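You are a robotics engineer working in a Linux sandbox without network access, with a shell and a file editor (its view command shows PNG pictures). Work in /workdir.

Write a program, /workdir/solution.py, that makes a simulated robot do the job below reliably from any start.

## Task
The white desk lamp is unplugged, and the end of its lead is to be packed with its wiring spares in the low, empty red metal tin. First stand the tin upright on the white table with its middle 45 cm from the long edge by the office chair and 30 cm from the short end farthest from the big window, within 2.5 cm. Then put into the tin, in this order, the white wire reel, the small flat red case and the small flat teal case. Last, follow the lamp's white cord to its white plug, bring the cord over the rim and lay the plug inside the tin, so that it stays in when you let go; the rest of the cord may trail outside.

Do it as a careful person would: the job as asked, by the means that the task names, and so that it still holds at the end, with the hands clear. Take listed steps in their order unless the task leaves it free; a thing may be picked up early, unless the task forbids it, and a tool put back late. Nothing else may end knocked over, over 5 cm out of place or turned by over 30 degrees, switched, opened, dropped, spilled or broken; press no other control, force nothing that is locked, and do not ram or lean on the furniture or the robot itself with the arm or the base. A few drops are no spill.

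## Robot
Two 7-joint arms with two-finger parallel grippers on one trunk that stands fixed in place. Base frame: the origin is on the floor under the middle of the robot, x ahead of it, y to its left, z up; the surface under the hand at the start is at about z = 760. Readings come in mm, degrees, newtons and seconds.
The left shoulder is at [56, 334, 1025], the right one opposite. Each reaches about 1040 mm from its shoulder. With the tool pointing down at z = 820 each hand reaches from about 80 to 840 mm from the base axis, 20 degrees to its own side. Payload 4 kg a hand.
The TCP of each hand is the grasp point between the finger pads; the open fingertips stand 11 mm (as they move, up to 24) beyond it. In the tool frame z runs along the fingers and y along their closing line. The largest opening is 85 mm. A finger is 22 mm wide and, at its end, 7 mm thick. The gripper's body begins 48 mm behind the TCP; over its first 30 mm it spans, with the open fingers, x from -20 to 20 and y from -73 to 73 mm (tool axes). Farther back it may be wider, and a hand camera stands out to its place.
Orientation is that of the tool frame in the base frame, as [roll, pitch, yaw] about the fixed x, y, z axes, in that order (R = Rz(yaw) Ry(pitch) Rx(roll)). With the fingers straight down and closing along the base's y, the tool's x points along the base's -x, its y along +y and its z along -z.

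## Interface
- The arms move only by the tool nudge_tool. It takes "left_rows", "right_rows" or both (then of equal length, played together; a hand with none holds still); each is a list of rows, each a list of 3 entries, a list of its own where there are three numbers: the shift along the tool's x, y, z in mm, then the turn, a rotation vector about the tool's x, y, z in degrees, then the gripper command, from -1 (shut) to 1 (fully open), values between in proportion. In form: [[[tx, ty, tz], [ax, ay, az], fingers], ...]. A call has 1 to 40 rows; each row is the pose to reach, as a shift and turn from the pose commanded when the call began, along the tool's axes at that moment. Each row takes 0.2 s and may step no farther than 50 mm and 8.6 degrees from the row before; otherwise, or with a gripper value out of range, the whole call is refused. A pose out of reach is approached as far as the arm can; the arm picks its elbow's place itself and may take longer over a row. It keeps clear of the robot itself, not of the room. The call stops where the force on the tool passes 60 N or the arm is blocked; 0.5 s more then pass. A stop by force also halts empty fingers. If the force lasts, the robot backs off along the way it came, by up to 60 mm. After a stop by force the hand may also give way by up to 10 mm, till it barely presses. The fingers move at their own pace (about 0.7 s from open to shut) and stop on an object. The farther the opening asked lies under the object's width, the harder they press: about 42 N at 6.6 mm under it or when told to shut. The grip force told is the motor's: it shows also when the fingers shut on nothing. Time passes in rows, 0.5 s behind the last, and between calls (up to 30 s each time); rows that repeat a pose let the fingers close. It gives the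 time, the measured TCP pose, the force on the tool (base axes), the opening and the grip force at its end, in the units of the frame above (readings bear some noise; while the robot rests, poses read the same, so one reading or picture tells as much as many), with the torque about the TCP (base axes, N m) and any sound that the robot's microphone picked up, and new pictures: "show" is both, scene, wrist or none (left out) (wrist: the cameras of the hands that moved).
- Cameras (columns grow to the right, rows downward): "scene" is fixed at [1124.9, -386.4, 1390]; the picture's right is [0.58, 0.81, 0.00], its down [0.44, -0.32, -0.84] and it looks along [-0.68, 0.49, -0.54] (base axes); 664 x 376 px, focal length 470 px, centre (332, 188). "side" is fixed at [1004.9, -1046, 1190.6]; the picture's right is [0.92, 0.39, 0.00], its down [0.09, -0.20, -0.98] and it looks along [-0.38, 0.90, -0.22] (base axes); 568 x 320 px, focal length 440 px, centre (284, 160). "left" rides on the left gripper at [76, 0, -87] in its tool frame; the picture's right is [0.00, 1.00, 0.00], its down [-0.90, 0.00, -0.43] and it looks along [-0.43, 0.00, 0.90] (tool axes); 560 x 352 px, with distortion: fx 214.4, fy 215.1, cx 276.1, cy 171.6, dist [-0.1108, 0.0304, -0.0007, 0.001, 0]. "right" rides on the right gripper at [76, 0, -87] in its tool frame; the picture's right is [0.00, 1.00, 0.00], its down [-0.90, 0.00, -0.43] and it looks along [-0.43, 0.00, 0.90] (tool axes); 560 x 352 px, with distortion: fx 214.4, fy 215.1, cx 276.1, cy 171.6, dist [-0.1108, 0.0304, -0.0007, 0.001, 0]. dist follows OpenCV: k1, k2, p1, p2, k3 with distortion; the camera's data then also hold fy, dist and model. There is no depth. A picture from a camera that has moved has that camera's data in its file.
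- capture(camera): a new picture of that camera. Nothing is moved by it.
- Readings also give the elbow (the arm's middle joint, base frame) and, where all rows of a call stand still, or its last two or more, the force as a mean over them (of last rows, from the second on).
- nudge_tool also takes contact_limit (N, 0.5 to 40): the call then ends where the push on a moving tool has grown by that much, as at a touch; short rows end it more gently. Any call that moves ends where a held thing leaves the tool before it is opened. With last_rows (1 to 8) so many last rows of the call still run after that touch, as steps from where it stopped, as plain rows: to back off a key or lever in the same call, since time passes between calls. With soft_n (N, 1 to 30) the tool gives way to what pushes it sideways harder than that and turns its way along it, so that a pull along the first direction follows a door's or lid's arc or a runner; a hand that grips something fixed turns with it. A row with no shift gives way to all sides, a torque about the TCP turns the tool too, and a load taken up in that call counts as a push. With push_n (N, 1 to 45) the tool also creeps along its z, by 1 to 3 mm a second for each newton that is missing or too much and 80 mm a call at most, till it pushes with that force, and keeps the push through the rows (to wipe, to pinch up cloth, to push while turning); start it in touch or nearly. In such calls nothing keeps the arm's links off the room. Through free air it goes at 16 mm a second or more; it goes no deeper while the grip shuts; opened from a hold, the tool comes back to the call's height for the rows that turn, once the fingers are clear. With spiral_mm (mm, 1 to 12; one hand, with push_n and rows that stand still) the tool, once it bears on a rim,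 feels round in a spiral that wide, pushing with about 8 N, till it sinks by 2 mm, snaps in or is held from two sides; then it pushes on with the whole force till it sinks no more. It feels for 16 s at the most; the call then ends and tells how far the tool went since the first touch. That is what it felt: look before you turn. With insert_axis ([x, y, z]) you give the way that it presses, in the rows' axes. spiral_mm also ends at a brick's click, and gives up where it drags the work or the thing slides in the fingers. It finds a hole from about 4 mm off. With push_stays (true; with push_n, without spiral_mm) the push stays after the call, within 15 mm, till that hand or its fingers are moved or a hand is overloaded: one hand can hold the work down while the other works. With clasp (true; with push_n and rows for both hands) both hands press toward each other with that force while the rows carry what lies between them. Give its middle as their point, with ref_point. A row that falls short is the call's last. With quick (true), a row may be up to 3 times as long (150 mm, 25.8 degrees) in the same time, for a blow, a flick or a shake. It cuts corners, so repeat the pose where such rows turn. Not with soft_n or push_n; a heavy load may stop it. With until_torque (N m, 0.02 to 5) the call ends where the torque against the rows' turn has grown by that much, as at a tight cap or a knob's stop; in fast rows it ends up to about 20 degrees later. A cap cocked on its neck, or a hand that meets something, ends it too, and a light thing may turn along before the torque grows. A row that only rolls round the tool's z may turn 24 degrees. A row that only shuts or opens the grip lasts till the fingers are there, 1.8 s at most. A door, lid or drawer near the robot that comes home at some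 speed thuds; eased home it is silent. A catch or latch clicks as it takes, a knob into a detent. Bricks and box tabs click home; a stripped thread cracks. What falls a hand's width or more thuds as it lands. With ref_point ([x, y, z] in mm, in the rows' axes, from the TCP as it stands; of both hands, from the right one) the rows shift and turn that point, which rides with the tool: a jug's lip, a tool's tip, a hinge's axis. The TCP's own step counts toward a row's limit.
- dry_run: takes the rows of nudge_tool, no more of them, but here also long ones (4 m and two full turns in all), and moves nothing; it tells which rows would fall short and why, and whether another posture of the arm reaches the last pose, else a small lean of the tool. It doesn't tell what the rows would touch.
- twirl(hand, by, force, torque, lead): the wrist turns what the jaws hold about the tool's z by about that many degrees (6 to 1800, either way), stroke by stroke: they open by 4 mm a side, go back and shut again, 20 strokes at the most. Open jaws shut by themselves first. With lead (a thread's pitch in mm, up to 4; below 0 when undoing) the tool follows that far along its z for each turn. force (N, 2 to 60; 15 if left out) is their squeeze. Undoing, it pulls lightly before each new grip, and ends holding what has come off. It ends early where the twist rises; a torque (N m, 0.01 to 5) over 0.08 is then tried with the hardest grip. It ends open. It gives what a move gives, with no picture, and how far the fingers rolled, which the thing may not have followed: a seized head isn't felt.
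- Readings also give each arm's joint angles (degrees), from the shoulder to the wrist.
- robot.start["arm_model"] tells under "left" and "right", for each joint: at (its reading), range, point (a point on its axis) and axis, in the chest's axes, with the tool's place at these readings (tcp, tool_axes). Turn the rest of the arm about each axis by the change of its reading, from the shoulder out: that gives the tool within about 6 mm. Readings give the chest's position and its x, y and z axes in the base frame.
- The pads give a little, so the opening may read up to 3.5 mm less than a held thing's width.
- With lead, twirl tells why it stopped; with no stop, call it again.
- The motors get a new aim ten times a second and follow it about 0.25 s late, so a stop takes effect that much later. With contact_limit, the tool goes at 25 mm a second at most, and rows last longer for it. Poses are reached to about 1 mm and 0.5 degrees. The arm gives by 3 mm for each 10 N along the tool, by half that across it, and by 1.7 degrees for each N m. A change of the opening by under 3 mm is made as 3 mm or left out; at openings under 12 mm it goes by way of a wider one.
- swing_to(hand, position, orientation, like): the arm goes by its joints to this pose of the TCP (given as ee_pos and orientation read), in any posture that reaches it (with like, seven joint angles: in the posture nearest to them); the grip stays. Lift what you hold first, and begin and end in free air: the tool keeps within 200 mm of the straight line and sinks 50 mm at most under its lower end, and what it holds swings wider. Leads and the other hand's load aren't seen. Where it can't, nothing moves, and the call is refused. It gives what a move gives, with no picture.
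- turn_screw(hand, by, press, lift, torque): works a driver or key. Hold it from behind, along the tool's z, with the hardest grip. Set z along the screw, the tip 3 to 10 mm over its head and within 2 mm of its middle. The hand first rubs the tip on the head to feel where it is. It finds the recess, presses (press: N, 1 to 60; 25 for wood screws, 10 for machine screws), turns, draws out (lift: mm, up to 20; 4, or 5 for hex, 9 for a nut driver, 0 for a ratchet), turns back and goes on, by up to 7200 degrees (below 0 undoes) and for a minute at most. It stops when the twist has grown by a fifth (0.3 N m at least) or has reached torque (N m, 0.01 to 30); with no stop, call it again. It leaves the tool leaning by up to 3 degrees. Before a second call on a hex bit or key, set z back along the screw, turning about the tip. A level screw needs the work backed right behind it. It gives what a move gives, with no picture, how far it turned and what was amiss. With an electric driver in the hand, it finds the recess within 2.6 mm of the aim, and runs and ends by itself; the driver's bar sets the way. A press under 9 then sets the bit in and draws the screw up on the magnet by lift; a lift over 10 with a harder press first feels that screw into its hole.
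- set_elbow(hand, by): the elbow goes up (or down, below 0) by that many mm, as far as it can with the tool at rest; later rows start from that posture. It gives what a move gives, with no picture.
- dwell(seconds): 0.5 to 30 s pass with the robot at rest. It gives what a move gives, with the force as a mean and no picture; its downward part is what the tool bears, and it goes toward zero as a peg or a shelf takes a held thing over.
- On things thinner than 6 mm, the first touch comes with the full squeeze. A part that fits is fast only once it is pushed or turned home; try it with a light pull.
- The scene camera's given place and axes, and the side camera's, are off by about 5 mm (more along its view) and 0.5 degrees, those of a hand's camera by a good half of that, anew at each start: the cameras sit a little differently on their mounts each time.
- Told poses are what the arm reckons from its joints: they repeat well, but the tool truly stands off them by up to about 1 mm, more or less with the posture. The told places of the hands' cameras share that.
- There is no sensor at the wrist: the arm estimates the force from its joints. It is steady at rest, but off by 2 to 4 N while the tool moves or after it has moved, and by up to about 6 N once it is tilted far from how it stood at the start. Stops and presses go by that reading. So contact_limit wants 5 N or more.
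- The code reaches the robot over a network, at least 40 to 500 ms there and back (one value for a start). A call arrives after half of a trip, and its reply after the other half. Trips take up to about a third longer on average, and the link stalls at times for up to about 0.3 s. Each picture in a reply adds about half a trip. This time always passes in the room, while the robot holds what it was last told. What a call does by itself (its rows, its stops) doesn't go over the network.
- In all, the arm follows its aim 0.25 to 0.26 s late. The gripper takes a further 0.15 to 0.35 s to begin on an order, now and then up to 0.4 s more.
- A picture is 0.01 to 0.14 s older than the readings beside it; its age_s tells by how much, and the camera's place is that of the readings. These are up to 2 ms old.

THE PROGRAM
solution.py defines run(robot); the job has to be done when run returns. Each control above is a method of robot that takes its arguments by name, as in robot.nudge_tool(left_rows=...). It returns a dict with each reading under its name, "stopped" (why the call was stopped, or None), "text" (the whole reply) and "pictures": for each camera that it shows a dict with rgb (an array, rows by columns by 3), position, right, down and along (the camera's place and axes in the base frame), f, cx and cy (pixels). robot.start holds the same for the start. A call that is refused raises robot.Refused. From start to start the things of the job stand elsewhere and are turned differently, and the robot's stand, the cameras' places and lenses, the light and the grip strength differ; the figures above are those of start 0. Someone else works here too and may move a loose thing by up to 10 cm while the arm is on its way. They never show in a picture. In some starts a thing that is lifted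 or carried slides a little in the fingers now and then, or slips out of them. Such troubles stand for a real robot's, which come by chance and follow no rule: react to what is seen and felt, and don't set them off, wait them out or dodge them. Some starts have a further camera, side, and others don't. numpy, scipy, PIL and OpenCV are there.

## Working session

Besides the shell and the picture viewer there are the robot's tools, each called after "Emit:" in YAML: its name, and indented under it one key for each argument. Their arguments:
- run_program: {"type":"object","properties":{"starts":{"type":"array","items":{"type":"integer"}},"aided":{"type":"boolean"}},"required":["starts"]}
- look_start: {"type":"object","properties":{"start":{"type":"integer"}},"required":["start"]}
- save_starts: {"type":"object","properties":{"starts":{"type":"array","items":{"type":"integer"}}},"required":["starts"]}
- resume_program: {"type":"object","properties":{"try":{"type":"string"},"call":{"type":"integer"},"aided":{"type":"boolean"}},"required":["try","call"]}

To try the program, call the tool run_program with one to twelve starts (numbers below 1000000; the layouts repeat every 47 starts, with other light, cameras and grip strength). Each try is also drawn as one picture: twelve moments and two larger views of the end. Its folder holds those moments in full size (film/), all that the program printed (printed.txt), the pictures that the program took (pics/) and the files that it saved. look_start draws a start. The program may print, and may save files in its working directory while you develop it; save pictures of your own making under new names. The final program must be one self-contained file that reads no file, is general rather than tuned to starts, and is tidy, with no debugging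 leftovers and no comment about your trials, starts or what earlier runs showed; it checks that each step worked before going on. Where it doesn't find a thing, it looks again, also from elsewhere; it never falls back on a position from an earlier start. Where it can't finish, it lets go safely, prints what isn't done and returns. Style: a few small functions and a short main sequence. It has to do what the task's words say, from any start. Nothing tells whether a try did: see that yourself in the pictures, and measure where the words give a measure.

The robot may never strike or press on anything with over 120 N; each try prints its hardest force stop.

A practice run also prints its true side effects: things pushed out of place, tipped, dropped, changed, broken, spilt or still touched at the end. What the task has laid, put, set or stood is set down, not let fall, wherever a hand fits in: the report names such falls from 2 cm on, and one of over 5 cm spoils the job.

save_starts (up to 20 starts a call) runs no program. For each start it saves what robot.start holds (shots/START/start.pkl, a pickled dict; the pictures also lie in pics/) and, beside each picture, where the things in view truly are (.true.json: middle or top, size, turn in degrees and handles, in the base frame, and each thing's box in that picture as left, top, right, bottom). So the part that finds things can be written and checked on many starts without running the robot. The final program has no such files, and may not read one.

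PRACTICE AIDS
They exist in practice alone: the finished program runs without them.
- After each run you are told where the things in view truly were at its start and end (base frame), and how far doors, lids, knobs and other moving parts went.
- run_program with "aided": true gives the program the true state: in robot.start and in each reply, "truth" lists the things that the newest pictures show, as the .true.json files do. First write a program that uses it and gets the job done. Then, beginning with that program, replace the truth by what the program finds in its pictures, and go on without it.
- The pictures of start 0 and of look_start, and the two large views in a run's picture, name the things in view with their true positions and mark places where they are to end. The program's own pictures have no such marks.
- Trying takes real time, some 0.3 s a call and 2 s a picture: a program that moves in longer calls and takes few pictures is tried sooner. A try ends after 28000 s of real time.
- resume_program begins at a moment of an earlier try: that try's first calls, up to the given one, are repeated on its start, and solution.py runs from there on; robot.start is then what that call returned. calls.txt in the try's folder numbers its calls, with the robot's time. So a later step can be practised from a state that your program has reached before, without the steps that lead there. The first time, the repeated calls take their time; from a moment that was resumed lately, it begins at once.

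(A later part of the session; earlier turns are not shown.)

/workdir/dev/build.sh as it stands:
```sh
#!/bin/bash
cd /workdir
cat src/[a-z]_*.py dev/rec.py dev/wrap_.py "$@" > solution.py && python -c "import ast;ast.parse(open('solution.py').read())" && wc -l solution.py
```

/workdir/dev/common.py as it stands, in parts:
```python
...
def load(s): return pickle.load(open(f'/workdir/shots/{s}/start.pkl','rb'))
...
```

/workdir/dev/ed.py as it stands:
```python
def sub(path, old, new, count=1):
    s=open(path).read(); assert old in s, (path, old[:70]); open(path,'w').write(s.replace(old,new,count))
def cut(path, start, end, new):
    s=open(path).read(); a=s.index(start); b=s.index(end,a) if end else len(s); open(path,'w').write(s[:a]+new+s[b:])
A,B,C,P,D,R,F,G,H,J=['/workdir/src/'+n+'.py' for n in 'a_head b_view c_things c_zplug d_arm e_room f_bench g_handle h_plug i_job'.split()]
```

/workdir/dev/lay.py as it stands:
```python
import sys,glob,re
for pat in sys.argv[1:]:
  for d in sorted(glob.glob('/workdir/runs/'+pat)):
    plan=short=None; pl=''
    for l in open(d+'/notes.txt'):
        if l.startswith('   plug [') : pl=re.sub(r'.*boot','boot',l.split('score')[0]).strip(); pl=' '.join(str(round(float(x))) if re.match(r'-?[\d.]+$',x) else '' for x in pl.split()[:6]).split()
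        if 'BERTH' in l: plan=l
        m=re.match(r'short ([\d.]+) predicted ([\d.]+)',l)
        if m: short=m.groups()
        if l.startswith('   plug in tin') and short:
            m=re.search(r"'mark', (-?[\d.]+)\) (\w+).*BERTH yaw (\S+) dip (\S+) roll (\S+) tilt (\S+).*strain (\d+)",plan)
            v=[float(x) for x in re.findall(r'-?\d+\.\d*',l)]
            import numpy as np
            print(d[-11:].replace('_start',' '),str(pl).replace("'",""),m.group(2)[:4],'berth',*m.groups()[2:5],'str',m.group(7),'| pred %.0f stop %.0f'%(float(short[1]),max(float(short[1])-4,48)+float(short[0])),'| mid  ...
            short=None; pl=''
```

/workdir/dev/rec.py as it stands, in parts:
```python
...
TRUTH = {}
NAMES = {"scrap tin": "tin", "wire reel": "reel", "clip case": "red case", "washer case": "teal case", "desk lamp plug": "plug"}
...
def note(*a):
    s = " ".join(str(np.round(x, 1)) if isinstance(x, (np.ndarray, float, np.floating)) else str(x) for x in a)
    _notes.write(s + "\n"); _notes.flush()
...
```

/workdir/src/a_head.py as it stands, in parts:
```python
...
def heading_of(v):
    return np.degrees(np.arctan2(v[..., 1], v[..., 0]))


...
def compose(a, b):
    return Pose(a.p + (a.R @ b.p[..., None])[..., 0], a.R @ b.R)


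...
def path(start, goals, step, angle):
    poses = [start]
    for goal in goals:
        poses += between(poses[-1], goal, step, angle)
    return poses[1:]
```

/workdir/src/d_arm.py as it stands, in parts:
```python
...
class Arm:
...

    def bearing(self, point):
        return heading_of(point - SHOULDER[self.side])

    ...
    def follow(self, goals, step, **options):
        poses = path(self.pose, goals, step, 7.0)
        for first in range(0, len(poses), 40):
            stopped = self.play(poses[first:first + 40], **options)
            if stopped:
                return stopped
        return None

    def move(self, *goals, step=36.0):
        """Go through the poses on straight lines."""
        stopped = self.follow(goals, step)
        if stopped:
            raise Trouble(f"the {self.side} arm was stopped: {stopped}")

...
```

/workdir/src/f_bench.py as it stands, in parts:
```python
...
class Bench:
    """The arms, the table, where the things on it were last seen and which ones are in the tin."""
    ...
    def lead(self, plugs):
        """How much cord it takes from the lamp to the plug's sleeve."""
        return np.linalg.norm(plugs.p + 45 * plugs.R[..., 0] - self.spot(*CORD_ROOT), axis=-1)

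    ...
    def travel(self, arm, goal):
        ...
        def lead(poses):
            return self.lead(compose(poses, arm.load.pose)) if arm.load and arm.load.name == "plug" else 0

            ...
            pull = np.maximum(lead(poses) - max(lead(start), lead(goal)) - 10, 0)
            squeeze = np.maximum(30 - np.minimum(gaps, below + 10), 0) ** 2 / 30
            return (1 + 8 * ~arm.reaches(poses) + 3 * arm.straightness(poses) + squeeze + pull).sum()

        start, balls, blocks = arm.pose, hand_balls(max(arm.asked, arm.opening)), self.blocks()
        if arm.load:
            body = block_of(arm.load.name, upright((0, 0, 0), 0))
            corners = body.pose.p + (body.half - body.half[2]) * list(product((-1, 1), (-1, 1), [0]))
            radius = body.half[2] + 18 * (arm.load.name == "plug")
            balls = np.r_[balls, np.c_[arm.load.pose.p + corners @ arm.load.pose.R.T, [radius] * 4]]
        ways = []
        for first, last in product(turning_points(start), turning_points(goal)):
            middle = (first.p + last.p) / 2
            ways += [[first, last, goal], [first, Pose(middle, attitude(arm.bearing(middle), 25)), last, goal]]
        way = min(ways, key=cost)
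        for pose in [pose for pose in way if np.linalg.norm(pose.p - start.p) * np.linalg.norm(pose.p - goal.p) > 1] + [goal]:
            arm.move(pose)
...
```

Emit:
resume_program:
  try: "027_start78"
  call: 211
  aided: true

```text
start 78: the program ran to its end; ended at 569 s after 45 calls; force stops 0; side effects: none; picture: runs/028_start78/film.png
truly, at the start (base frame, mm): scrap tin middle [742.0, 336.0, 790.0], turned 89.0 degrees; art table top top [1153.0, -403.0, 760.0], turned -45.0 degrees; wire reel middle [747.0, -272.0, 770.0], turned -145.0 degrees; clip case middle [702.0, -112.0, 767.0], turned -7.0 degrees; washer case middle [815.0, -121.0, 767.0], turned -91.0 degrees; desk lamp plug middle [962.0, 111.0, 779.0], turned 24.0 degrees
truly, at the end (base frame, mm): scrap tin middle [821.0, 132.0, 790.0], turned 75.0 degrees; art table top top [1153.0, -403.0, 760.0], turned -45.0 degrees; wire reel middle [830.0, 121.0, 774.0], turned 145.0 degrees; clip case middle [835.0, 128.0, 791.0], turned -105.0 degrees; washer case middle [834.0, 134.0, 805.0], turned -108.0 degrees; desk lamp plug middle [804.0, 125.0, 822.0], turned 62.0 degrees; desk lamp cord middle [944.0, 184.0, 807.0]; desk lamp head middle [1049.0, 55.0, 1062.0], turned to -0.0 degrees (shut 0.0, open 70.0); desk lamp middle [1129.0, 138.0, 980.0], turned -26.0 degrees; desk lamp switch middle [1122.0, 100.0, 784.0], slid to 0.0 (shut 0.0, open 16.0)
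truly, parts that move: desk lamp head turns from 0 (shut) to 70 (open) degrees: -0 at the start, -0 to -0 on the way, -0 at the end; desk lamp switch slides from 0 (shut) to 16 (open) mm: 0 at the start, 0 to 0 on the way, 0 at the end; stapler arm turns from 0 (shut) to 9 (open) degrees: -0 at the start, -0 to -0 on the way, -0 at the end
before plug [-13, -12, 59] t17 tin [0. 0.] lamp -26.0
   pressed: tip at 75 plug [-10, -14, 53] t10 [-0.7, 0.0, 2.4]
after 7 plug [-5, -18, 65] t31 tin [-1. -3.] lamp -26.0
   pressed: tip at 73 plug [-2, -18, 52] t13 [-1.2, -1.0, 2.3]
after 12 plug [-6, -17, 62] t37 tin [  2. -11.] lamp -26.0
```

Emit:
resume_program:
  try: "027_start104"
  call: 173
  aided: true

```text
start 104: the program ran to its end; ended at 363 s after 41 calls; force stops 0; side effects: none; picture: runs/029_start104/film.png
truly, at the start (base frame, mm): scrap tin middle [721.0, -74.0, 790.0], turned -10.0 degrees; wire reel middle [586.0, -276.0, 770.0], turned -26.0 degrees; clip case middle [495.0, 197.0, 767.0], turned 62.0 degrees; washer case middle [598.0, -152.0, 767.0], turned -25.0 degrees; desk lamp plug middle [932.0, 107.0, 779.0], turned 32.0 degrees; thread spool middle [750.0, -353.0, 782.0], turned -45.0 degrees
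truly, at the end (base frame, mm): scrap tin middle [788.0, 95.0, 790.0], turned 11.0 degrees; wire reel middle [797.0, 85.0, 774.0], turned -105.0 degrees; clip case middle [797.0, 85.0, 791.0], turned 43.0 degrees; washer case middle [798.0, 83.0, 805.0], turned 41.0 degrees; desk lamp plug middle [775.0, 107.0, 813.0], turned 71.0 degrees; desk lamp cord middle [912.0, 170.0, 804.0]; desk lamp head middle [1007.0, 24.0, 1065.0], turned to 1.6 degrees (shut 0.0, open 70.0); desk lamp middle [1093.0, 106.0, 980.0], turned -28.0 degrees; desk lamp switch middle [1084.0, 68.0, 784.0], slid to 0.0 (shut 0.0, open 16.0)
truly, parts that move: desk lamp head turns from 0 (shut) to 70 (open) degrees: -0 at the start, -0 to 1.7 on the way, 1.6 at the end; desk lamp switch slides from 0 (shut) to 16 (open) mm: 0 at the start, 0 to 0 on the way, 0 at the end; stapler arm turns from 0 (shut) to 9 (open) degrees: -0 at the start, -0 to -0 on the way, -0 at the end
before plug [-10, -3, 60] t16 tin [0. 0.] lamp -28.0
   pressed: tip at 81 plug [-16, -3, 55] t2 [0.3, -2.1, -0.1]
after 7 plug [-16, -3, 55] t2 tin [  2. -10.] lamp -28.0
   pressed: tip at 72 plug [-17, -4, 51] t12 [-3.5, 0.0, 8.2]
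after 12 plug [-17, -3, 53] t7 tin [  6. -13.] lamp -28.0
```

Emit:
resume_program:
  try: "027_start79"
  call: 231
  aided: true

```text
start 79: the program ran to its end; ended at 563 s after 46 calls; force stops 0; side effects: none; picture: runs/030_start79/film.png
truly, at the start (base frame, mm): scrap tin middle [661.0, 33.0, 790.0], turned 157.0 degrees; art table top top [1082.0, -473.0, 760.0], turned -45.0 degrees; wire reel middle [657.0, -347.0, 770.0], turned -141.0 degrees; clip case middle [310.0, -64.0, 767.0], turned 136.0 degrees; washer case middle [767.0, -87.0, 767.0], turned -91.0 degrees; desk lamp plug middle [842.0, 154.0, 779.0], turned 23.0 degrees
truly, at the end (base frame, mm): scrap tin middle [757.0, 65.0, 790.0], turned 174.0 degrees; wire reel middle [769.0, 58.0, 774.0], turned 119.0 degrees; clip case middle [765.0, 55.0, 791.0], turned -143.0 degrees; washer case middle [767.0, 50.0, 812.0], turned -147.0 degrees; desk lamp plug middle [746.0, 81.0, 803.0], turned 33.0 degrees; desk lamp cord middle [817.0, 125.0, 797.0]; desk lamp middle [1027.0, 82.0, 980.0], turned -4.0 degrees; desk lamp head middle [983.0, -25.0, 1062.0], turned to -0.0 degrees (shut 0.0, open 70.0); desk lamp switch middle [1034.0, 44.0, 784.0], slid to 0.0 (shut 0.0, open 16.0)
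truly, parts that move: desk lamp head turns from 0 (shut) to 70 (open) degrees: -0 at the start, -0 to -0 on the way, -0 at the end; desk lamp switch slides from 0 (shut) to 16 (open) mm: 0 at the start, 0 to 0 on the way, 0 at the end; stapler arm turns from 0 (shut) to 9 (open) degrees: -0 at the start, -0 to -0 on the way, -0 at the end
before plug [-22, 4, 64] t26 tin [0. 0.] lamp -4.0
   pressed: tip at 85 plug [-18, 9, 59] t12 [1.1, -1.5, 4.0]
after 7 plug [-18, 5, 58] t11 tin [-1.  1.] lamp -4.0
   pressed: tip at 69 plug [-20, 0, 42] t9 [1.4, -0.5, 3.8]
after 12 plug [-19, 0, 43] t9 tin [4. 0.] lamp -4.0
```

Emit:
resume_program:
  try: "027_start108"
  call: 166
  aided: true

```text
start 108: the program ran to its end; ended at 403 s after 47 calls; force stops 0; side effects: none; picture: runs/031_start108/film.png
truly, at the start (base frame, mm): scrap tin middle [767.0, -34.0, 790.0], turned -53.0 degrees; art table top top [1082.0, -473.0, 760.0], turned -45.0 degrees; wire reel middle [560.0, 31.0, 770.0], turned -105.0 degrees; clip case middle [619.0, -85.0, 767.0], turned 85.0 degrees; washer case middle [680.0, -285.0, 767.0], turned 31.0 degrees; desk lamp plug middle [982.0, 460.0, 776.0], turned -67.0 degrees
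truly, at the end (base frame, mm): scrap tin middle [772.0, 49.0, 790.0], turned -38.0 degrees; wire reel middle [781.0, 37.0, 774.0], turned -124.0 degrees; clip case middle [781.0, 39.0, 791.0], turned 43.0 degrees; washer case middle [782.0, 36.0, 805.0], turned 38.0 degrees; desk lamp plug middle [760.0, 59.0, 810.0], turned 47.0 degrees; desk lamp cord middle [835.0, 138.0, 778.0]; desk lamp head middle [978.0, -26.0, 1062.0], turned to -0.0 degrees (shut 0.0, open 70.0); desk lamp middle [1042.0, 69.0, 980.0], turned -15.0 degrees; desk lamp switch middle [1042.0, 31.0, 784.0], slid to 0.0 (shut 0.0, open 16.0)
truly, parts that move: desk lamp head turns from 0 (shut) to 70 (open) degrees: -0 at the start, -0 to -0 on the way, -0 at the end; desk lamp switch slides from 0 (shut) to 16 (open) mm: 0 at the start, 0 to 0 on the way, 0 at the end
before plug [-16, 1, 66] t54 tin [0. 0.] lamp -15.0
   pressed: tip at 68 plug [-14, -8, 53] t103 [-2.1, -0.1, 3.5]
after 7 plug [-20, -2, 53] t97 tin [ 17. -20.] lamp -15.0
   pressed: tip at 88 plug [-15, -3, 49] t111 [-0.8, -0.5, 5.6]
after 12 plug [-15, -4, 50] t110 tin [ 23. -21.] lamp -15.0
```

```bash
cd /workdir; cat > dev/lampwatch.py <<'E'

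_play = Arm.play
_B = []
_init = Bench.__init__
def _binit(self, robot): _init(self, robot); _B.append(self)
Bench.__init__ = _binit
def _watched(self, poses, **options):
    try: return _play(self, poses, **options)
    finally:
        if self.load and self.load.name == "plug":
            b = _B[0]; self.robot.r.capture and [TRUTH.__setitem__(NAMES.get(t["name"], t["name"]), t) for t in self.robot.r.capture(camera="scene").get("truth") or []]
            p = compose(self.pose, self.load.pose); L = TRUTH.get("desk lamp", {})
            note("   LAMP", L.get("yaw"), (np.array(L.get("centre", [0, 0, 0])) - b.table.p) @ b.table.R, "lead", round(b.lead(p)), "plug", ((p.p - b.table.p) @ b.table.R).round(), "yaw", round(heading_of(p.R[:, 0] @ b.table.R)), "dip", round(np.degrees(np.arcsin(p.R[2, 0]))), sys._getframe(3).f_code.co_name)
Arm.play = _watched
E
dev/build.sh dev/lampwatch.py
```

```text
1472 solution.py
```

Emit:
run_program:
  starts: [79,108,78,104]
  aided: true

```text
start 79: the program ran to its end; ended at 414 s after 216 calls; force stops 0; side effects: none; picture: runs/032_start79/film.png
truly, at the start (base frame, mm): scrap tin middle [661.0, 33.0, 790.0], turned 157.0 degrees; art table top top [1082.0, -473.0, 760.0], turned -45.0 degrees; wire reel middle [657.0, -347.0, 770.0], turned -141.0 degrees; clip case middle [310.0, -64.0, 767.0], turned 136.0 degrees; washer case middle [767.0, -87.0, 767.0], turned -91.0 degrees; desk lamp plug middle [842.0, 154.0, 779.0], turned 23.0 degrees
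truly, at the end (base frame, mm): scrap tin middle [752.0, 76.0, 790.0], turned 170.0 degrees; art table top top [1082.0, -473.0, 760.0], turned -45.0 degrees; wire reel middle [759.0, 65.0, 774.0], turned 147.0 degrees; clip case middle [761.0, 66.0, 791.0], turned -139.0 degrees; washer case middle [763.0, 64.0, 805.0], turned -138.0 degrees; desk lamp plug middle [736.0, 82.0, 812.0], turned 57.0 degrees
truly, parts that move: desk lamp head turns from 0 (shut) to 70 (open) degrees: -0 at the start, -0 to -0 on the way, -0 at the end; desk lamp switch slides from 0 (shut) to 16 (open) mm: 0 at the start, 0 to 0 on the way, 0 at the end; stapler arm turns from 0 (shut) to 9 (open) degrees: -0 at the start, -0 to -0 on the way, -0 at the end
Trouble in putting the reel into the tin: the reel isn't as it was last seen.
The tin stands at its place, packed.

start 108: the program ran to its end; ended at 360 s after 201 calls; force stops 0; side effects: none; picture: runs/032_start108/film.png
truly, at the start (base frame, mm): scrap tin middle [767.0, -34.0, 790.0], turned -53.0 degrees; art table top top [1082.0, -473.0, 760.0], turned -45.0 degrees; wire reel middle [560.0, 31.0, 770.0], turned -105.0 degrees; clip case middle [619.0, -85.0, 767.0], turned 85.0 degrees; washer case middle [680.0, -285.0, 767.0], turned 31.0 degrees; desk lamp plug middle [982.0, 460.0, 776.0], turned -67.0 degrees
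truly, at the end (base frame, mm): scrap tin middle [751.0, 73.0, 790.0], turned -43.0 degrees; art table top top [1082.0, -473.0, 760.0], turned -45.0 degrees; wire reel middle [759.0, 62.0, 774.0], turned -129.0 degrees; clip case middle [756.0, 61.0, 791.0], turned 24.0 degrees; washer case middle [758.0, 59.0, 805.0], turned 24.0 degrees; desk lamp plug middle [751.0, 92.0, 814.0], turned 7.0 degrees
truly, parts that move: desk lamp head turns from 0 (shut) to 70 (open) degrees: -0 at the start, -0 to -0 on the way, -0 at the end; desk lamp switch slides from 0 (shut) to 16 (open) mm: 0 at the start, 0 to 0 on the way, 0 at the end
Trouble in laying the plug into the tin: the fingers met something at the plug.
The tin stands at its place, packed.

start 78: the program ran to its end; ended at 790 s after 359 calls; force stops 0; side effects: none; picture: runs/032_start78/film.png
truly, at the start (base frame, mm): scrap tin middle [742.0, 336.0, 790.0], turned 89.0 degrees; art table top top [1153.0, -403.0, 760.0], turned -45.0 degrees; wire reel middle [747.0, -272.0, 770.0], turned -145.0 degrees; clip case middle [702.0, -112.0, 767.0], turned -7.0 degrees; washer case middle [815.0, -121.0, 767.0], turned -91.0 degrees; desk lamp plug middle [962.0, 111.0, 779.0], turned 24.0 degrees
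truly, at the end (base frame, mm): scrap tin middle [817.0, 144.0, 790.0], turned 36.0 degrees; art table top top [1153.0, -403.0, 760.0], turned -45.0 degrees; wire reel middle [817.0, 131.0, 774.0], turned 102.0 degrees; clip case middle [818.0, 132.0, 791.0], turned 3.0 degrees; washer case middle [818.0, 128.0, 805.0], turned -174.0 degrees; desk lamp plug middle [817.0, 166.0, 809.0], turned 96.0 degrees
truly, parts that move: desk lamp head turns from 0 (shut) to 70 (open) degrees: -0 at the start, -0 to -0 on the way, -0 at the end; desk lamp switch slides from 0 (shut) to 16 (open) mm: 0 at the start, 0 to 0 on the way, 0 at the end; stapler arm turns from 0 (shut) to 9 (open) degrees: -0 at the start, -0 to -0 on the way, -0 at the end
Trouble in laying the plug into the tin: the grip on the plug is 0 mm wide.
Trouble in laying the plug into the tin: the plug doesn't lie down in the tin.
Trouble in laying the plug into the tin: the plug doesn't lie down in the tin.
The tin stands at its place, packed.

start 104: the program ran to its end; ended at 462 s after 289 calls; force stops 0; side effects: none; picture: runs/032_start104/film.png
truly, at the start (base frame, mm): scrap tin middle [721.0, -74.0, 790.0], turned -10.0 degrees; wire reel middle [586.0, -276.0, 770.0], turned -26.0 degrees; clip case middle [495.0, 197.0, 767.0], turned 62.0 degrees; washer case middle [598.0, -152.0, 767.0], turned -25.0 degrees; desk lamp plug middle [932.0, 107.0, 779.0], turned 32.0 degrees; thread spool middle [750.0, -353.0, 782.0], turned -45.0 degrees
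truly, at the end (base frame, mm): scrap tin middle [784.0, 109.0, 790.0], turned 4.0 degrees; art table top top [1117.0, -438.0, 760.0], turned -45.0 degrees; wire reel middle [792.0, 98.0, 774.0], turned -114.0 degrees; clip case middle [790.0, 99.0, 791.0], turned 35.0 degrees; washer case middle [793.0, 96.0, 805.0], turned 32.0 degrees; desk lamp plug middle [777.0, 132.0, 817.0], turned 107.0 degrees
truly, parts that move: desk lamp head turns from 0 (shut) to 70 (open) degrees: -0 at the start, -0 to -0 on the way, -0 at the end; desk lamp switch slides from 0 (shut) to 16 (open) mm: 0 at the start, 0 to 0 on the way, 0 at the end; stapler arm turns from 0 (shut) to 9 (open) degrees: -0 at the start, -0 to -0 on the way, -0 at the end
Trouble in laying the plug into the tin: the tin isn't as it was last seen.
Trouble in laying the plug into the tin: the plug doesn't lie down in the tin.
The tin stands at its place, packed.
```

```bash
cd /workdir; for r in 79 108 78 104; do echo == $r; grep -E 'LAMP|TROUBLE|>> fetch_plug|plug in tin|BERTH' runs/032_start$r/notes.txt | sed -e 's/   plan.*BERTH/BERTH/; s/ body .*//' | cut -c1-120; done; python dev/lay.py '032*'
```

```text
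== 79
>> fetch_plug
   LAMP -45.0 [537.4 682.1 220. ] lead 251 plug [317. 568.  74.] yaw -25 dip -25 take
   LAMP -33.0 [526.1 676.5 220. ] lead 301 plug [209. 610.  73.] yaw -37 dip -25 travel
   LAMP -33.0 [526.1 676.5 220. ] lead 297 plug [209. 610.  54.] yaw -37 dip -25 travel
   LAMP -33.0 [526.1 676.5 220. ] lead 295 plug [209. 610.  30.] yaw -37 dip -25 set_down
TROUBLE the reel isn't as it was last seen
BERTH yaw -0 dip 15 roll 0 tilt 27 lean 0 twist 36 strain 36
   LAMP -33.0 [526.1 676.5 220. ] lead 315 plug [211. 608.  71.] yaw -58 dip -20 take
   LAMP -33.0 [526.1 676.5 220. ] lead 328 plug [211. 608. 122.] yaw -58 dip -20 travel
   LAMP -29.0 [522.5 671.6 220. ] lead 373 plug [282. 456. 123.] yaw -10 dip 15 travel
   LAMP -29.0 [522.5 671.6 220. ] lead 372 plug [284. 453. 110.] yaw -11 dip 15 travel
   LAMP -29.0 [522.5 671.6 220. ] lead 369 plug [283. 452. 103.] yaw -10 dip 15 lower_plug
   LAMP -29.0 [522.5 671.6 220. ] lead 358 plug [284. 453.  64.] yaw -10 dip 15 lower_plug
   LAMP -29.0 [522.5 671.6 220. ] lead 359 plug [282. 453.  65.] yaw -10 dip 15 lower_plug
   plug in tin [-15.7  -9.6  53.7]
== 108
BERTH yaw -75 dip 60 roll -0 tilt 24 lean 10 twist 93 strain 61
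>> fetch_plug
   LAMP -45.0 [536.4 686.1 220. ] lead 328 plug [197. 896.  75.] yaw -107 dip 44 take
   LAMP -45.0 [536.4 686.1 220. ] lead 330 plug [197. 896.  81.] yaw -107 dip 44 travel
   LAMP -45.0 [536.4 686.1 220. ] lead 313 plug [199. 758.  71.] yaw -134 dip 71 travel
   LAMP -45.0 [536.4 686.1 220. ] lead 348 plug [175. 642.  80.] yaw -71 dip 44 travel
   LAMP -45.0 [536.4 686.1 220. ] lead 343 plug [173. 642.  55.] yaw -71 dip 44 travel
   LAMP -45.0 [536.4 686.1 220. ] lead 337 plug [173. 643.  32.] yaw -71 dip 44 set_down
BERTH yaw -75 dip 45 roll 0 tilt 14 lean 14 twist 86 strain 11
TROUBLE the fingers met something at the plug
BERTH yaw -108 dip 89 roll 90 tilt 6 lean 0 twist 130 strain 54
   LAMP -45.0 [536.4 686.1 220. ] lead 330 plug [193. 676.  69.] yaw -98 dip 45 take
   LAMP -45.0 [536.4 686.1 220. ] lead 352 plug [192. 675. 124.] yaw -98 dip 45 travel
   LAMP -41.0 [533.6 683.3 220. ] lead 396 plug [281. 456. 113.] yaw -89 dip 90 travel
   LAMP -41.0 [533.6 683.3 220. ] lead 394 plug [278. 455. 101.] yaw -116 dip 90 lower_plug
   LAMP -41.0 [533.6 683.3 220. ] lead 379 plug [278. 455.  54.] yaw -116 dip 90 lower_plug
   LAMP -41.0 [533.6 683.3 220. ] lead 381 plug [278. 453.  54.] yaw -89 dip 90 lower_plug
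   plug in tin [-16.6   9.2  58. ]
== 78
BERTH yaw -15 dip 0 roll 0 tilt 60 lean 0 twist 52 strain 33
>> fetch_plug
TROUBLE the grip on the plug is 0 mm wide
BERTH yaw -15 dip 0 roll -45 tilt 15 lean 0 twist 40 strain 70
>> fetch_plug
   LAMP -45.0 [536.1 687.8 220. ] lead 259 plug [455. 532.  73.] yaw -37 dip -23 take
   LAMP -45.0 [536.1 687.8 220. ] lead 313 plug [199. 628.  54.] yaw -61 dip -23 travel
   LAMP -45.0 [536.1 687.8 220. ] lead 309 plug [198. 632.  29.] yaw -61 dip -23 set_down
BERTH yaw 0 dip 15 roll 0 tilt 39 lean 0 twist 36 strain 33
   LAMP -45.0 [536.1 687.8 220. ] lead 289 plug [203. 622.  74.] yaw -21 dip -8 take
   LAMP -45.0 [536.1 687.8 220. ] lead 305 plug [203. 622. 126.] yaw -21 dip -8 travel
   LAMP -25.0 [520.6 666.5 220. ] lead 377 plug [283. 448. 127.] yaw -4 dip 15 travel
   LAMP -25.0 [520.6 666.5 220. ] lead 372 plug [283. 448. 112.] yaw -4 dip 15 travel
   LAMP -25.0 [520.6 666.5 220. ] lead 371 plug [283. 445. 101.] yaw -4 dip 15 lower_plug
   LAMP -25.0 [520.6 666.5 220. ] lead 363 plug [284. 444.  72.] yaw -4 dip 15 lower_plug
   LAMP -25.0 [520.6 666.5 220. ] lead 364 plug [282. 444.  72.] yaw -4 dip 15 lower_plug
   plug in tin [-21.9 -13.1  66.7]
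TROUBLE the plug doesn't lie down in the tin
   plug in tin [-21.7 -12.1  66.9]
BERTH yaw 90 dip 15 roll 0 tilt 39 lean 0 twist 56 strain 88
   LAMP -25.0 [520.6 666.5 220. ] lead 375 plug [287. 433. 119.] yaw 0 dip -23 take
   LAMP -25.0 [520.6 666.5 220. ] lead 359 plug [285. 447. 126.] yaw 86 dip 15 travel
   LAMP -25.0 [520.6 666.5 220. ] lead 353 plug [284. 448. 112.] yaw 86 dip 15 travel
   LAMP -25.0 [520.6 666.5 220. ] lead 349 plug [286. 448. 103.] yaw 87 dip 15 lower_plug
   LAMP -25.0 [520.6 666.5 220. ] lead 339 plug [287. 449.  71.] yaw 87 dip 15 lower_plug
   LAMP -25.0 [520.6 666.5 220. ] lead 340 plug [285. 448.  73.] yaw 86 dip 15 lower_plug
   plug in tin [-24.1  12.   62.4]
TROUBLE the plug doesn't lie down in the tin
   plug in tin [-24.1  11.4  62.9]
BERTH yaw 75 dip 15 roll 0 tilt 39 lean 0 twist 41 strain 28
   LAMP -25.0 [520.6 666.5 220. ] lead 338 plug [287. 451. 115.] yaw 55 dip -4 take
   LAMP -25.0 [520.6 666.5 220. ] lead 339 plug [286. 451. 116.] yaw 55 dip -4 travel
   LAMP -25.0 [520.6 666.5 220. ] lead 355 plug [287. 442. 120.] yaw 71 dip 15 travel
   LAMP -25.0 [520.6 666.5 220. ] lead 353 plug [286. 441. 111.] yaw 71 dip 15 travel
   LAMP -25.0 [520.6 666.5 220. ] lead 350 plug [284. 442. 102.] yaw 71 dip 15 lower_plug
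   LAMP -25.0 [520.6 666.5 220. ] lead 339 plug [285. 442.  61.] yaw 71 dip 15 lower_plug
   LAMP -25.0 [520.6 666.5 220. ] lead 339 plug [285. 442.  61.] yaw 71 dip 15 lower_plug
   plug in tin [-18.9  14.4  53.1]
   plug in tin [-17.8  12.3  54. ]
== 104
>> fetch_plug
   LAMP -45.0 [533.5 686.6 220. ] lead 229 plug [409. 550.  73.] yaw -16 dip -26 take
   LAMP -24.0 [519.5 663.9 220. ] lead 318 plug [307. 488.  73.] yaw -16 dip -26 travel
   LAMP -24.0 [519.5 663.9 220. ] lead 291 plug [199. 628.  67.] yaw -28 dip -26 travel
   LAMP -24.0 [519.5 663.9 220. ] lead 289 plug [199. 631.  55.] yaw -27 dip -26 travel
   LAMP -24.0 [519.5 663.9 220. ] lead 287 plug [199. 629.  28.] yaw -27 dip -26 set_down
BERTH yaw -15 dip 15 roll 0 tilt 15 lean 0 twist 129 strain 35
   LAMP -24.0 [519.5 663.9 220. ] lead 335 plug [198. 618.  71.] yaw -81 dip -19 take
   LAMP -24.0 [519.5 663.9 220. ] lead 345 plug [198. 617. 112.] yaw -81 dip -19 travel
   LAMP -24.0 [519.5 663.9 220. ] lead 386 plug [281. 450. 119.] yaw -22 dip 15 travel
   LAMP -24.0 [519.5 663.9 220. ] lead 384 plug [281. 450. 112.] yaw -22 dip 15 travel
TROUBLE the tin isn't as it was last seen
   LAMP -24.0 [519.5 663.9 220. ] lead 385 plug [281. 450. 115.] yaw -22 dip 15 travel
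   LAMP -24.0 [519.5 663.9 220. ] lead 397 plug [144. 573. 116.] yaw -46 dip 15 travel
   LAMP -24.0 [519.5 663.9 220. ] lead 379 plug [145. 574.  47.] yaw -46 dip 15 travel
   LAMP -24.0 [519.5 663.9 220. ] lead 377 plug [145. 574.  30.] yaw -46 dip 15 set_down
BERTH yaw -0 dip 15 roll 0 tilt 39 lean 0 twist 36 strain 64
   LAMP -24.0 [519.5 663.9 220. ] lead 379 plug [160. 541.  73.] yaw -34 dip -32 take
   LAMP -24.0 [519.5 663.9 220. ] lead 391 plug [159. 541. 131.] yaw -34 dip -32 travel
   LAMP -24.0 [519.5 663.9 220. ] lead 373 plug [281. 453. 120.] yaw -7 dip 15 travel
   LAMP -24.0 [519.5 663.9 220. ] lead 370 plug [280. 454. 113.] yaw -7 dip 15 travel
   LAMP -24.0 [519.5 663.9 220. ] lead 369 plug [280. 452. 102.] yaw -7 dip 15 lower_plug
   LAMP -24.0 [519.5 663.9 220. ] lead 358 plug [281. 452.  61.] yaw -7 dip 15 lower_plug
   LAMP -24.0 [519.5 663.9 220. ] lead 358 plug [280. 452.  62.] yaw -7 dip 15 lower_plug
   plug in tin [ -6.7 -15.7  65.8]
TROUBLE the plug doesn't lie down in the tin
   plug in tin [ -6.9 -16.1  66. ]
BERTH yaw 90 dip 15 roll 0 tilt 39 lean 0 twist 56 strain 67
   LAMP -24.0 [519.5 663.9 220. ] lead 359 plug [294. 435. 120.] yaw 21 dip -9 take
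   LAMP -24.0 [519.5 663.9 220. ] lead 356 plug [279. 453. 125.] yaw 83 dip 15 travel
   LAMP -24.0 [519.5 663.9 220. ] lead 351 plug [279. 454. 113.] yaw 83 dip 15 travel
   LAMP -24.0 [519.5 663.9 220. ] lead 347 plug [276. 455. 102.] yaw 83 dip 15 lower_plug
   LAMP -24.0 [519.5 663.9 220. ] lead 338 plug [278. 454.  70.] yaw 83 dip 15 lower_plug
   LAMP -24.0 [519.5 663.9 220. ] lead 339 plug [277. 454.  70.] yaw 83 dip 15 lower_plug
   plug in tin [-23.3   6.4  59.9]
32 104 [-22, -24, 46] side berth -0 15 0 str 64 | pred 59 stop 61 | mid -7,-16,66 yaw 29 dip -6 up 1.0 sc 196
32 104  side berth 90 15 0 str 67 | pred 52 stop 70 | mid -23,6,60 yaw 66 dip -0 up 1.0 sc 190
32 108 [-98, 45, 1] side berth -108 89 90 str 54 | pred 52 stop 54 | mid -17,9,58 yaw -180 dip 90 up -0.2 sc 145
032 78 [-45, -16, 0] side berth 0 15 0 str 33 | pred 59 stop 72 | mid -22,-13,67 yaw 13 dip -17 up 0.9 sc 196
032 78  side berth 90 15 0 str 88 | pred 52 stop 71 | mid -24,12,62 yaw 53 dip -6 up 1.0 sc 185
032 78  side berth 75 15 0 str 28 | pred 59 stop 61 | mid -19,14,53 yaw 53 dip 6 up 0.9 sc 188
032 79 [-51, -19, 0] side berth -0 15 0 str 36 | pred 59 stop 64 | mid -16,-10,54 yaw 18 dip 17 up 0.9 sc 203
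```

```bash
cd /workdir/dev; python - <<'E'
from ed import *
sub(D,"poses = path(self.pose, goals, step, 7.0)","poses = path(self.pose, goals, step, min(step / 2, 7.0))")
sub(D,'''    def move(self, *goals, step=36.0):
        """Go through the poses on straight lines."""
        stopped = self.follow(goals, step)
''','''    def move(self, *goals, step=36.0):
        """Go through the poses on straight lines; slowly with the plug, lest its cord tug at the lamp."""
        stopped = self.follow(goals, 5.0 if self.holds("plug") else step)
''')
sub(D,'''    def bearing(self, point):''','''    def holds(self, name):
        return self.load is not None and self.load.name == name

    def bearing(self, point):''')
sub(F,'if arm.load and arm.load.name == "plug" else 0','if arm.holds("plug") else 0')
sub(F,'18 * (arm.load.name == "plug")','18 * arm.holds("plug")')
E
./build.sh dev/lampwatch.py
```

```text
1475 solution.py
```

Emit:
run_program:
  starts: [79,108,78,104]
  aided: true

```text
start 79: the program ran to its end; ended at 508 s after 256 calls; force stops 0; side effects: none; picture: runs/033_start79/film.png
truly, at the start (base frame, mm): scrap tin middle [661.0, 33.0, 790.0], turned 157.0 degrees; art table top top [1082.0, -473.0, 760.0], turned -45.0 degrees; wire reel middle [657.0, -347.0, 770.0], turned -141.0 degrees; clip case middle [310.0, -64.0, 767.0], turned 136.0 degrees; washer case middle [767.0, -87.0, 767.0], turned -91.0 degrees; desk lamp plug middle [842.0, 154.0, 779.0], turned 23.0 degrees
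truly, at the end (base frame, mm): scrap tin middle [751.0, 67.0, 790.0], turned 174.0 degrees; art table top top [1082.0, -473.0, 760.0], turned -45.0 degrees; wire reel middle [759.0, 57.0, 774.0], turned 125.0 degrees; clip case middle [758.0, 57.0, 791.0], turned -144.0 degrees; washer case middle [760.0, 55.0, 805.0], turned -144.0 degrees; desk lamp plug middle [741.0, 90.0, 819.0], turned -11.0 degrees
truly, parts that move: desk lamp head turns from 0 (shut) to 70 (open) degrees: -0 at the start, -0 to -0 on the way, -0 at the end; desk lamp switch slides from 0 (shut) to 16 (open) mm: 0 at the start, 0 to 0 on the way, 0 at the end; stapler arm turns from 0 (shut) to 9 (open) degrees: -0 at the start, -0 to -0 on the way, -0 at the end
Trouble in laying the plug into the tin: the plug doesn't go down into the tin.
The tin stands at its place, packed.

start 108: the program ran to its end; ended at 425 s after 225 calls; force stops 0; side effects: none; picture: runs/033_start108/film.png
truly, at the start (base frame, mm): scrap tin middle [767.0, -34.0, 790.0], turned -53.0 degrees; art table top top [1082.0, -473.0, 760.0], turned -45.0 degrees; wire reel middle [560.0, 31.0, 770.0], turned -105.0 degrees; clip case middle [619.0, -85.0, 767.0], turned 85.0 degrees; washer case middle [680.0, -285.0, 767.0], turned 31.0 degrees; desk lamp plug middle [982.0, 460.0, 776.0], turned -67.0 degrees
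truly, at the end (base frame, mm): scrap tin middle [759.0, 78.0, 790.0], turned -43.0 degrees; art table top top [1082.0, -473.0, 760.0], turned -45.0 degrees; wire reel middle [767.0, 67.0, 774.0], turned -134.0 degrees; clip case middle [765.0, 67.0, 791.0], turned 32.0 degrees; washer case middle [767.0, 64.0, 805.0], turned 32.0 degrees; desk lamp plug middle [741.0, 96.0, 815.0], turned -62.0 degrees
truly, parts that move: desk lamp head turns from 0 (shut) to 70 (open) degrees: -0 at the start, -0 to -0 on the way, -0 at the end; desk lamp switch slides from 0 (shut) to 16 (open) mm: 0 at the start, 0 to 0 on the way, 0 at the end; stapler arm turns from 0 (shut) to 9 (open) degrees: -0 at the start, -0 to -0 on the way, -0 at the end
Trouble in putting the reel into the tin: the reel isn't as it was last seen.
Trouble in laying the plug into the tin: the plug doesn't lie down in the tin.
The tin stands at its place, packed.

start 78: the program ran to its end; ended at 812 s after 365 calls; force stops 0; side effects: none; picture: runs/033_start78/film.png
truly, at the start (base frame, mm): scrap tin middle [742.0, 336.0, 790.0], turned 89.0 degrees; art table top top [1153.0, -403.0, 760.0], turned -45.0 degrees; wire reel middle [747.0, -272.0, 770.0], turned -145.0 degrees; clip case middle [702.0, -112.0, 767.0], turned -7.0 degrees; washer case middle [815.0, -121.0, 767.0], turned -91.0 degrees; desk lamp plug middle [962.0, 111.0, 779.0], turned 24.0 degrees
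truly, at the end (base frame, mm): scrap tin middle [818.0, 140.0, 790.0], turned 72.0 degrees; art table top top [1153.0, -403.0, 760.0], turned -45.0 degrees; wire reel middle [824.0, 130.0, 774.0], turned 135.0 degrees; clip case middle [826.0, 130.0, 791.0], turned -140.0 degrees; washer case middle [828.0, 128.0, 805.0], turned -139.0 degrees; desk lamp plug middle [817.0, 157.0, 816.0], turned 16.0 degrees
truly, parts that move: desk lamp head turns from 0 (shut) to 70 (open) degrees: -0 at the start, -0 to -0 on the way, -0 at the end; desk lamp switch slides from 0 (shut) to 16 (open) mm: 0 at the start, 0 to 0 on the way, 0 at the end; stapler arm turns from 0 (shut) to 9 (open) degrees: -0 at the start, -0 to -0 on the way, -0 at the end
Trouble in laying the plug into the tin: the grip on the plug is 0 mm wide.
Trouble in laying the plug into the tin: the grip on the plug is 0 mm wide.
Trouble in laying the plug into the tin: row 1 steps farther than a row can; nothing moved.
Trouble in laying the plug into the tin: the fingers met something at the plug.
Trouble in laying the plug into the tin: the plug doesn't go down into the tin.
The tin stands at its place, packed.

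start 104: the program ran to its end; ended at 396 s after 234 calls; force stops 0; side effects: none; picture: runs/033_start104/film.png
truly, at the start (base frame, mm): scrap tin middle [721.0, -74.0, 790.0], turned -10.0 degrees; wire reel middle [586.0, -276.0, 770.0], turned -26.0 degrees; clip case middle [495.0, 197.0, 767.0], turned 62.0 degrees; washer case middle [598.0, -152.0, 767.0], turned -25.0 degrees; desk lamp plug middle [932.0, 107.0, 779.0], turned 32.0 degrees; thread spool middle [750.0, -353.0, 782.0], turned -45.0 degrees
truly, at the end (base frame, mm): scrap tin middle [772.0, 105.0, 790.0], turned -11.0 degrees; art table top top [1117.0, -438.0, 760.0], turned -45.0 degrees; wire reel middle [776.0, 93.0, 774.0], turned -127.0 degrees; clip case middle [777.0, 93.0, 791.0], turned 22.0 degrees; washer case middle [777.0, 89.0, 805.0], turned 17.0 degrees; desk lamp plug middle [774.0, 124.0, 818.0], turned 78.0 degrees
truly, parts that move: desk lamp head turns from 0 (shut) to 70 (open) degrees: -0 at the start, -0 to -0 on the way, -0 at the end; desk lamp switch slides from 0 (shut) to 16 (open) mm: 0 at the start, 0 to 0 on the way, -0 at the end; stapler arm turns from 0 (shut) to 9 (open) degrees: -0 at the start, -0 to -0 on the way, -0 at the end
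Trouble in laying the plug into the tin: the plug doesn't lie down in the tin.
The tin stands at its place, packed.
```

```bash
cd /workdir; for r in 79 108 78 104; do echo == $r; grep -E 'LAMP|TROUBLE|>> fetch_plug|plug in tin' runs/033_start$r/notes.txt | sed -e 's/ body .*//; s/\[[0-9. ]* 220. \]//' | cut -c1-120; done; python dev/lay.py '033*'
```

```text
== 79
>> fetch_plug
   LAMP -45.0  lead 247 plug [318. 569.  75.] yaw -23 dip -30 take
   LAMP -36.0  lead 304 plug [200. 629.  75.] yaw -47 dip -30 travel
   LAMP -36.0  lead 302 plug [199. 629.  54.] yaw -47 dip -30 travel
   LAMP -36.0  lead 300 plug [199. 630.  29.] yaw -47 dip -30 set_down
   LAMP -36.0  lead 311 plug [207. 625.  70.] yaw -61 dip -20 take
   LAMP -32.0  lead 325 plug [207. 624. 126.] yaw -61 dip -19 travel
   LAMP -12.0  lead 373 plug [284. 457. 126.] yaw -11 dip 15 travel
   LAMP -11.0  lead 370 plug [283. 455. 111.] yaw -10 dip 15 travel
   LAMP -11.0  lead 366 plug [285. 455. 102.] yaw -11 dip 15 lower_plug
   LAMP -11.0  lead 359 plug [284. 457.  82.] yaw -11 dip 15 lower_plug
   LAMP -11.0  lead 371 plug [284. 453. 110.] yaw -11 dip 15 lower_plug
TROUBLE the plug doesn't go down into the tin
   LAMP -9.0  lead 377 plug [284. 452. 126.] yaw -11 dip 15 travel
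   LAMP -3.0  lead 388 plug [148. 575. 124.] yaw -35 dip 16 travel
   LAMP -3.0  lead 368 plug [147. 576.  47.] yaw -35 dip 15 travel
   LAMP -3.0  lead 365 plug [148. 577.  35.] yaw -35 dip 15 set_down
   LAMP -3.0  lead 393 plug [150. 567.  73.] yaw -65 dip -17 take
   LAMP -3.0  lead 403 plug [150. 567. 120.] yaw -65 dip -17 travel
   LAMP -3.0  lead 417 plug [284. 456. 113.] yaw -85 dip 15 travel
   LAMP -3.0  lead 417 plug [284. 454. 111.] yaw -86 dip 15 travel
   LAMP -3.0  lead 417 plug [287. 451. 104.] yaw -85 dip 15 lower_plug
   LAMP -3.0  lead 410 plug [287. 450.  73.] yaw -85 dip 15 lower_plug
   LAMP -3.0  lead 410 plug [286. 450.  73.] yaw -85 dip 15 lower_plug
   plug in tin [-25.3   4.8  60.9]
== 108
TROUBLE the reel isn't as it was last seen
>> fetch_plug
   LAMP -45.0  lead 330 plug [198. 895.  74.] yaw -112 dip 46 take
   LAMP -45.0  lead 311 plug [203. 758.  67.] yaw -157 dip 69 travel
   LAMP -45.0  lead 350 plug [175. 642.  80.] yaw -75 dip 46 travel
   LAMP -45.0  lead 345 plug [173. 643.  54.] yaw -75 dip 46 travel
   LAMP -45.0  lead 339 plug [174. 643.  30.] yaw -75 dip 46 set_down
   LAMP -45.0  lead 345 plug [187. 662.  74.] yaw -106 dip 46 take
   LAMP -45.0  lead 363 plug [188. 662. 125.] yaw -106 dip 46 travel
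   LAMP -45.0  lead 394 plug [272. 478. 113.] yaw -91 dip 72 travel
   LAMP -45.0  lead 403 plug [283. 455. 111.] yaw -84 dip 75 travel
   LAMP -45.0  lead 401 plug [282. 455. 102.] yaw -87 dip 75 lower_plug
   LAMP -45.0  lead 389 plug [281. 455.  66.] yaw -87 dip 75 lower_plug
   LAMP -45.0  lead 389 plug [281. 455.  67.] yaw -86 dip 75 lower_plug
   plug in tin [-21.9  -5.6  62.1]
TROUBLE the plug doesn't lie down in the tin
   plug in tin [-25.6  -6.5  58.2]
== 78
>> fetch_plug
TROUBLE the grip on the plug is 0 mm wide
>> fetch_plug
TROUBLE the grip on the plug is 0 mm wide
>> fetch_plug
   LAMP -45.0  lead 238 plug [481. 545.  73.] yaw -22 dip -29 take
   LAMP -45.0  lead 268 plug [323. 562.  61.] yaw -53 dip -29 travel
   LAMP -45.0  lead 268 plug [323. 562.  61.] yaw -53 dip -29 travel
TROUBLE row 1 steps farther than a row can; nothing moved
   LAMP -45.0  lead 269 plug [323. 562.  68.] yaw -53 dip -29 travel
   LAMP -45.0  lead 269 plug [323. 562.  68.] yaw -53 dip -29 travel
   LAMP -45.0  lead 266 plug [323. 562.  47.] yaw -52 dip -29 travel
   LAMP -45.0  lead 266 plug [322. 562.  43.] yaw -52 dip -29 set_down
>> fetch_plug
TROUBLE the fingers met something at the plug
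>> fetch_plug
   LAMP -45.0  lead 282 plug [332. 549.  70.] yaw -57 dip -19 take
   LAMP -45.0  lead 320 plug [198. 630.  68.] yaw -69 dip -20 travel
   LAMP -45.0  lead 318 plug [198. 630.  53.] yaw -69 dip -20 travel
   LAMP -45.0  lead 314 plug [199. 631.  27.] yaw -68 dip -19 set_down
   LAMP -45.0  lead 327 plug [209. 634.  77.] yaw -94 dip -22 take
   LAMP -45.0  lead 329 plug [209. 633.  88.] yaw -94 dip -22 travel
   LAMP -45.0  lead 364 plug [269. 540. 103.] yaw -142 dip -1 travel
   LAMP -42.0  lead 385 plug [276. 476. 117.] yaw -49 dip 21 travel
   LAMP -32.0  lead 391 plug [283. 445. 120.] yaw -19 dip 30 travel
   LAMP -32.0  lead 386 plug [282. 448. 112.] yaw -19 dip 30 travel
   LAMP -32.0  lead 386 plug [277. 448. 102.] yaw -19 dip 30 lower_plug
   LAMP -32.0  lead 380 plug [277. 448.  85.] yaw -19 dip 30 lower_plug
   LAMP -32.0  lead 388 plug [277. 448. 110.] yaw -19 dip 30 lower_plug
TROUBLE the plug doesn't go down into the tin
   LAMP -32.0  lead 392 plug [276. 448. 121.] yaw -19 dip 30 travel
   LAMP -32.0  lead 404 plug [141. 571. 120.] yaw -43 dip 30 travel
   LAMP -32.0  lead 383 plug [141. 572.  47.] yaw -43 dip 30 travel
   LAMP -32.0  lead 382 plug [141. 572.  34.] yaw -43 dip 30 set_down
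   LAMP -32.0  lead 391 plug [140. 586.  71.] yaw -53 dip 42 take
   LAMP -32.0  lead 392 plug [141. 586.  77.] yaw -53 dip 42 travel
   LAMP -29.0  lead 408 plug [276. 448. 120.] yaw -158 dip 90 travel
   LAMP -29.0  lead 405 plug [277. 447. 112.] yaw 45 dip 90 travel
   LAMP -29.0  lead 400 plug [282. 445. 103.] yaw 45 dip 90 lower_plug
   LAMP -29.0  lead 384 plug [283. 447.  56.] yaw -158 dip 89 lower_plug
   LAMP -29.0  lead 386 plug [281. 446.  57.] yaw -153 dip 89 lower_plug
   plug in tin [-13.7  10.   60.1]
== 104
>> fetch_plug
   LAMP -45.0  lead 228 plug [411. 551.  74.] yaw -13 dip -23 take
   LAMP -45.0  lead 290 plug [223. 606.  69.] yaw -36 dip -23 travel
   LAMP -45.0  lead 301 plug [208. 610.  70.] yaw -38 dip -23 travel
   LAMP -45.0  lead 299 plug [209. 609.  54.] yaw -38 dip -23 travel
   LAMP -45.0  lead 296 plug [209. 610.  30.] yaw -38 dip -23 set_down
   LAMP -45.0  lead 296 plug [206. 603.  73.] yaw -21 dip -20 take
   LAMP -45.0  lead 313 plug [206. 604. 131.] yaw -21 dip -20 travel
   LAMP -31.0  lead 376 plug [280. 450. 120.] yaw -7 dip 15 travel
   LAMP -31.0  lead 373 plug [281. 450. 113.] yaw -7 dip 15 travel
   LAMP -31.0  lead 372 plug [280. 448. 102.] yaw -7 dip 15 lower_plug
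   LAMP -31.0  lead 361 plug [281. 450.  65.] yaw -8 dip 15 lower_plug
   LAMP -31.0  lead 362 plug [280. 448.  66.] yaw -8 dip 15 lower_plug
   plug in tin [-17.1   1.3  62.2]
TROUBLE the plug doesn't lie down in the tin
   plug in tin [-17.6  -1.6  62.3]
   LAMP -31.0  lead 381 plug [281. 449. 116.] yaw -6 dip 33 take
   LAMP -31.0  lead 371 plug [287. 450. 115.] yaw 28 dip 49 travel
   LAMP -31.0  lead 365 plug [282. 452. 114.] yaw 68 dip 45 travel
   LAMP -31.0  lead 365 plug [282. 451. 112.] yaw 68 dip 45 travel
   LAMP -31.0  lead 362 plug [279. 452. 102.] yaw 68 dip 45 lower_plug
   LAMP -31.0  lead 350 plug [281. 452.  68.] yaw 68 dip 45 lower_plug
   LAMP -31.0  lead 351 plug [281. 451.  69.] yaw 68 dip 45 lower_plug
   plug in tin [-15.2  12.6  60.8]
33 104 [-21, -20, 29] side berth 0 15 0 str 48 | pred 59 stop 66 | mid -17,1,62 yaw -0 dip 37 up 0.8 sc 198
33 104  side berth 75 45 0 str 73 | pred 56 stop 68 | mid -15,13,61 yaw 34 dip 37 up 0.8 sc 181
33 108 [-106, 46, 5] side berth -75 75 0 str 38 | pred 57 stop 66 | mid -22,-6,62 yaw -90 dip 90 up 0.2 sc 173
033 78 [-54, 42, 5] side berth 19 89 -19 str 50 | pred 52 stop 56 | mid -14,10,60 yaw 63 dip 90 up -0.0 sc 123
033 79 [-64, -18, 0] side berth -75 15 0 str 58 | pred 58 stop 73 | mid -25,5,61 yaw -45 dip -6 up 1.0 sc 190
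```

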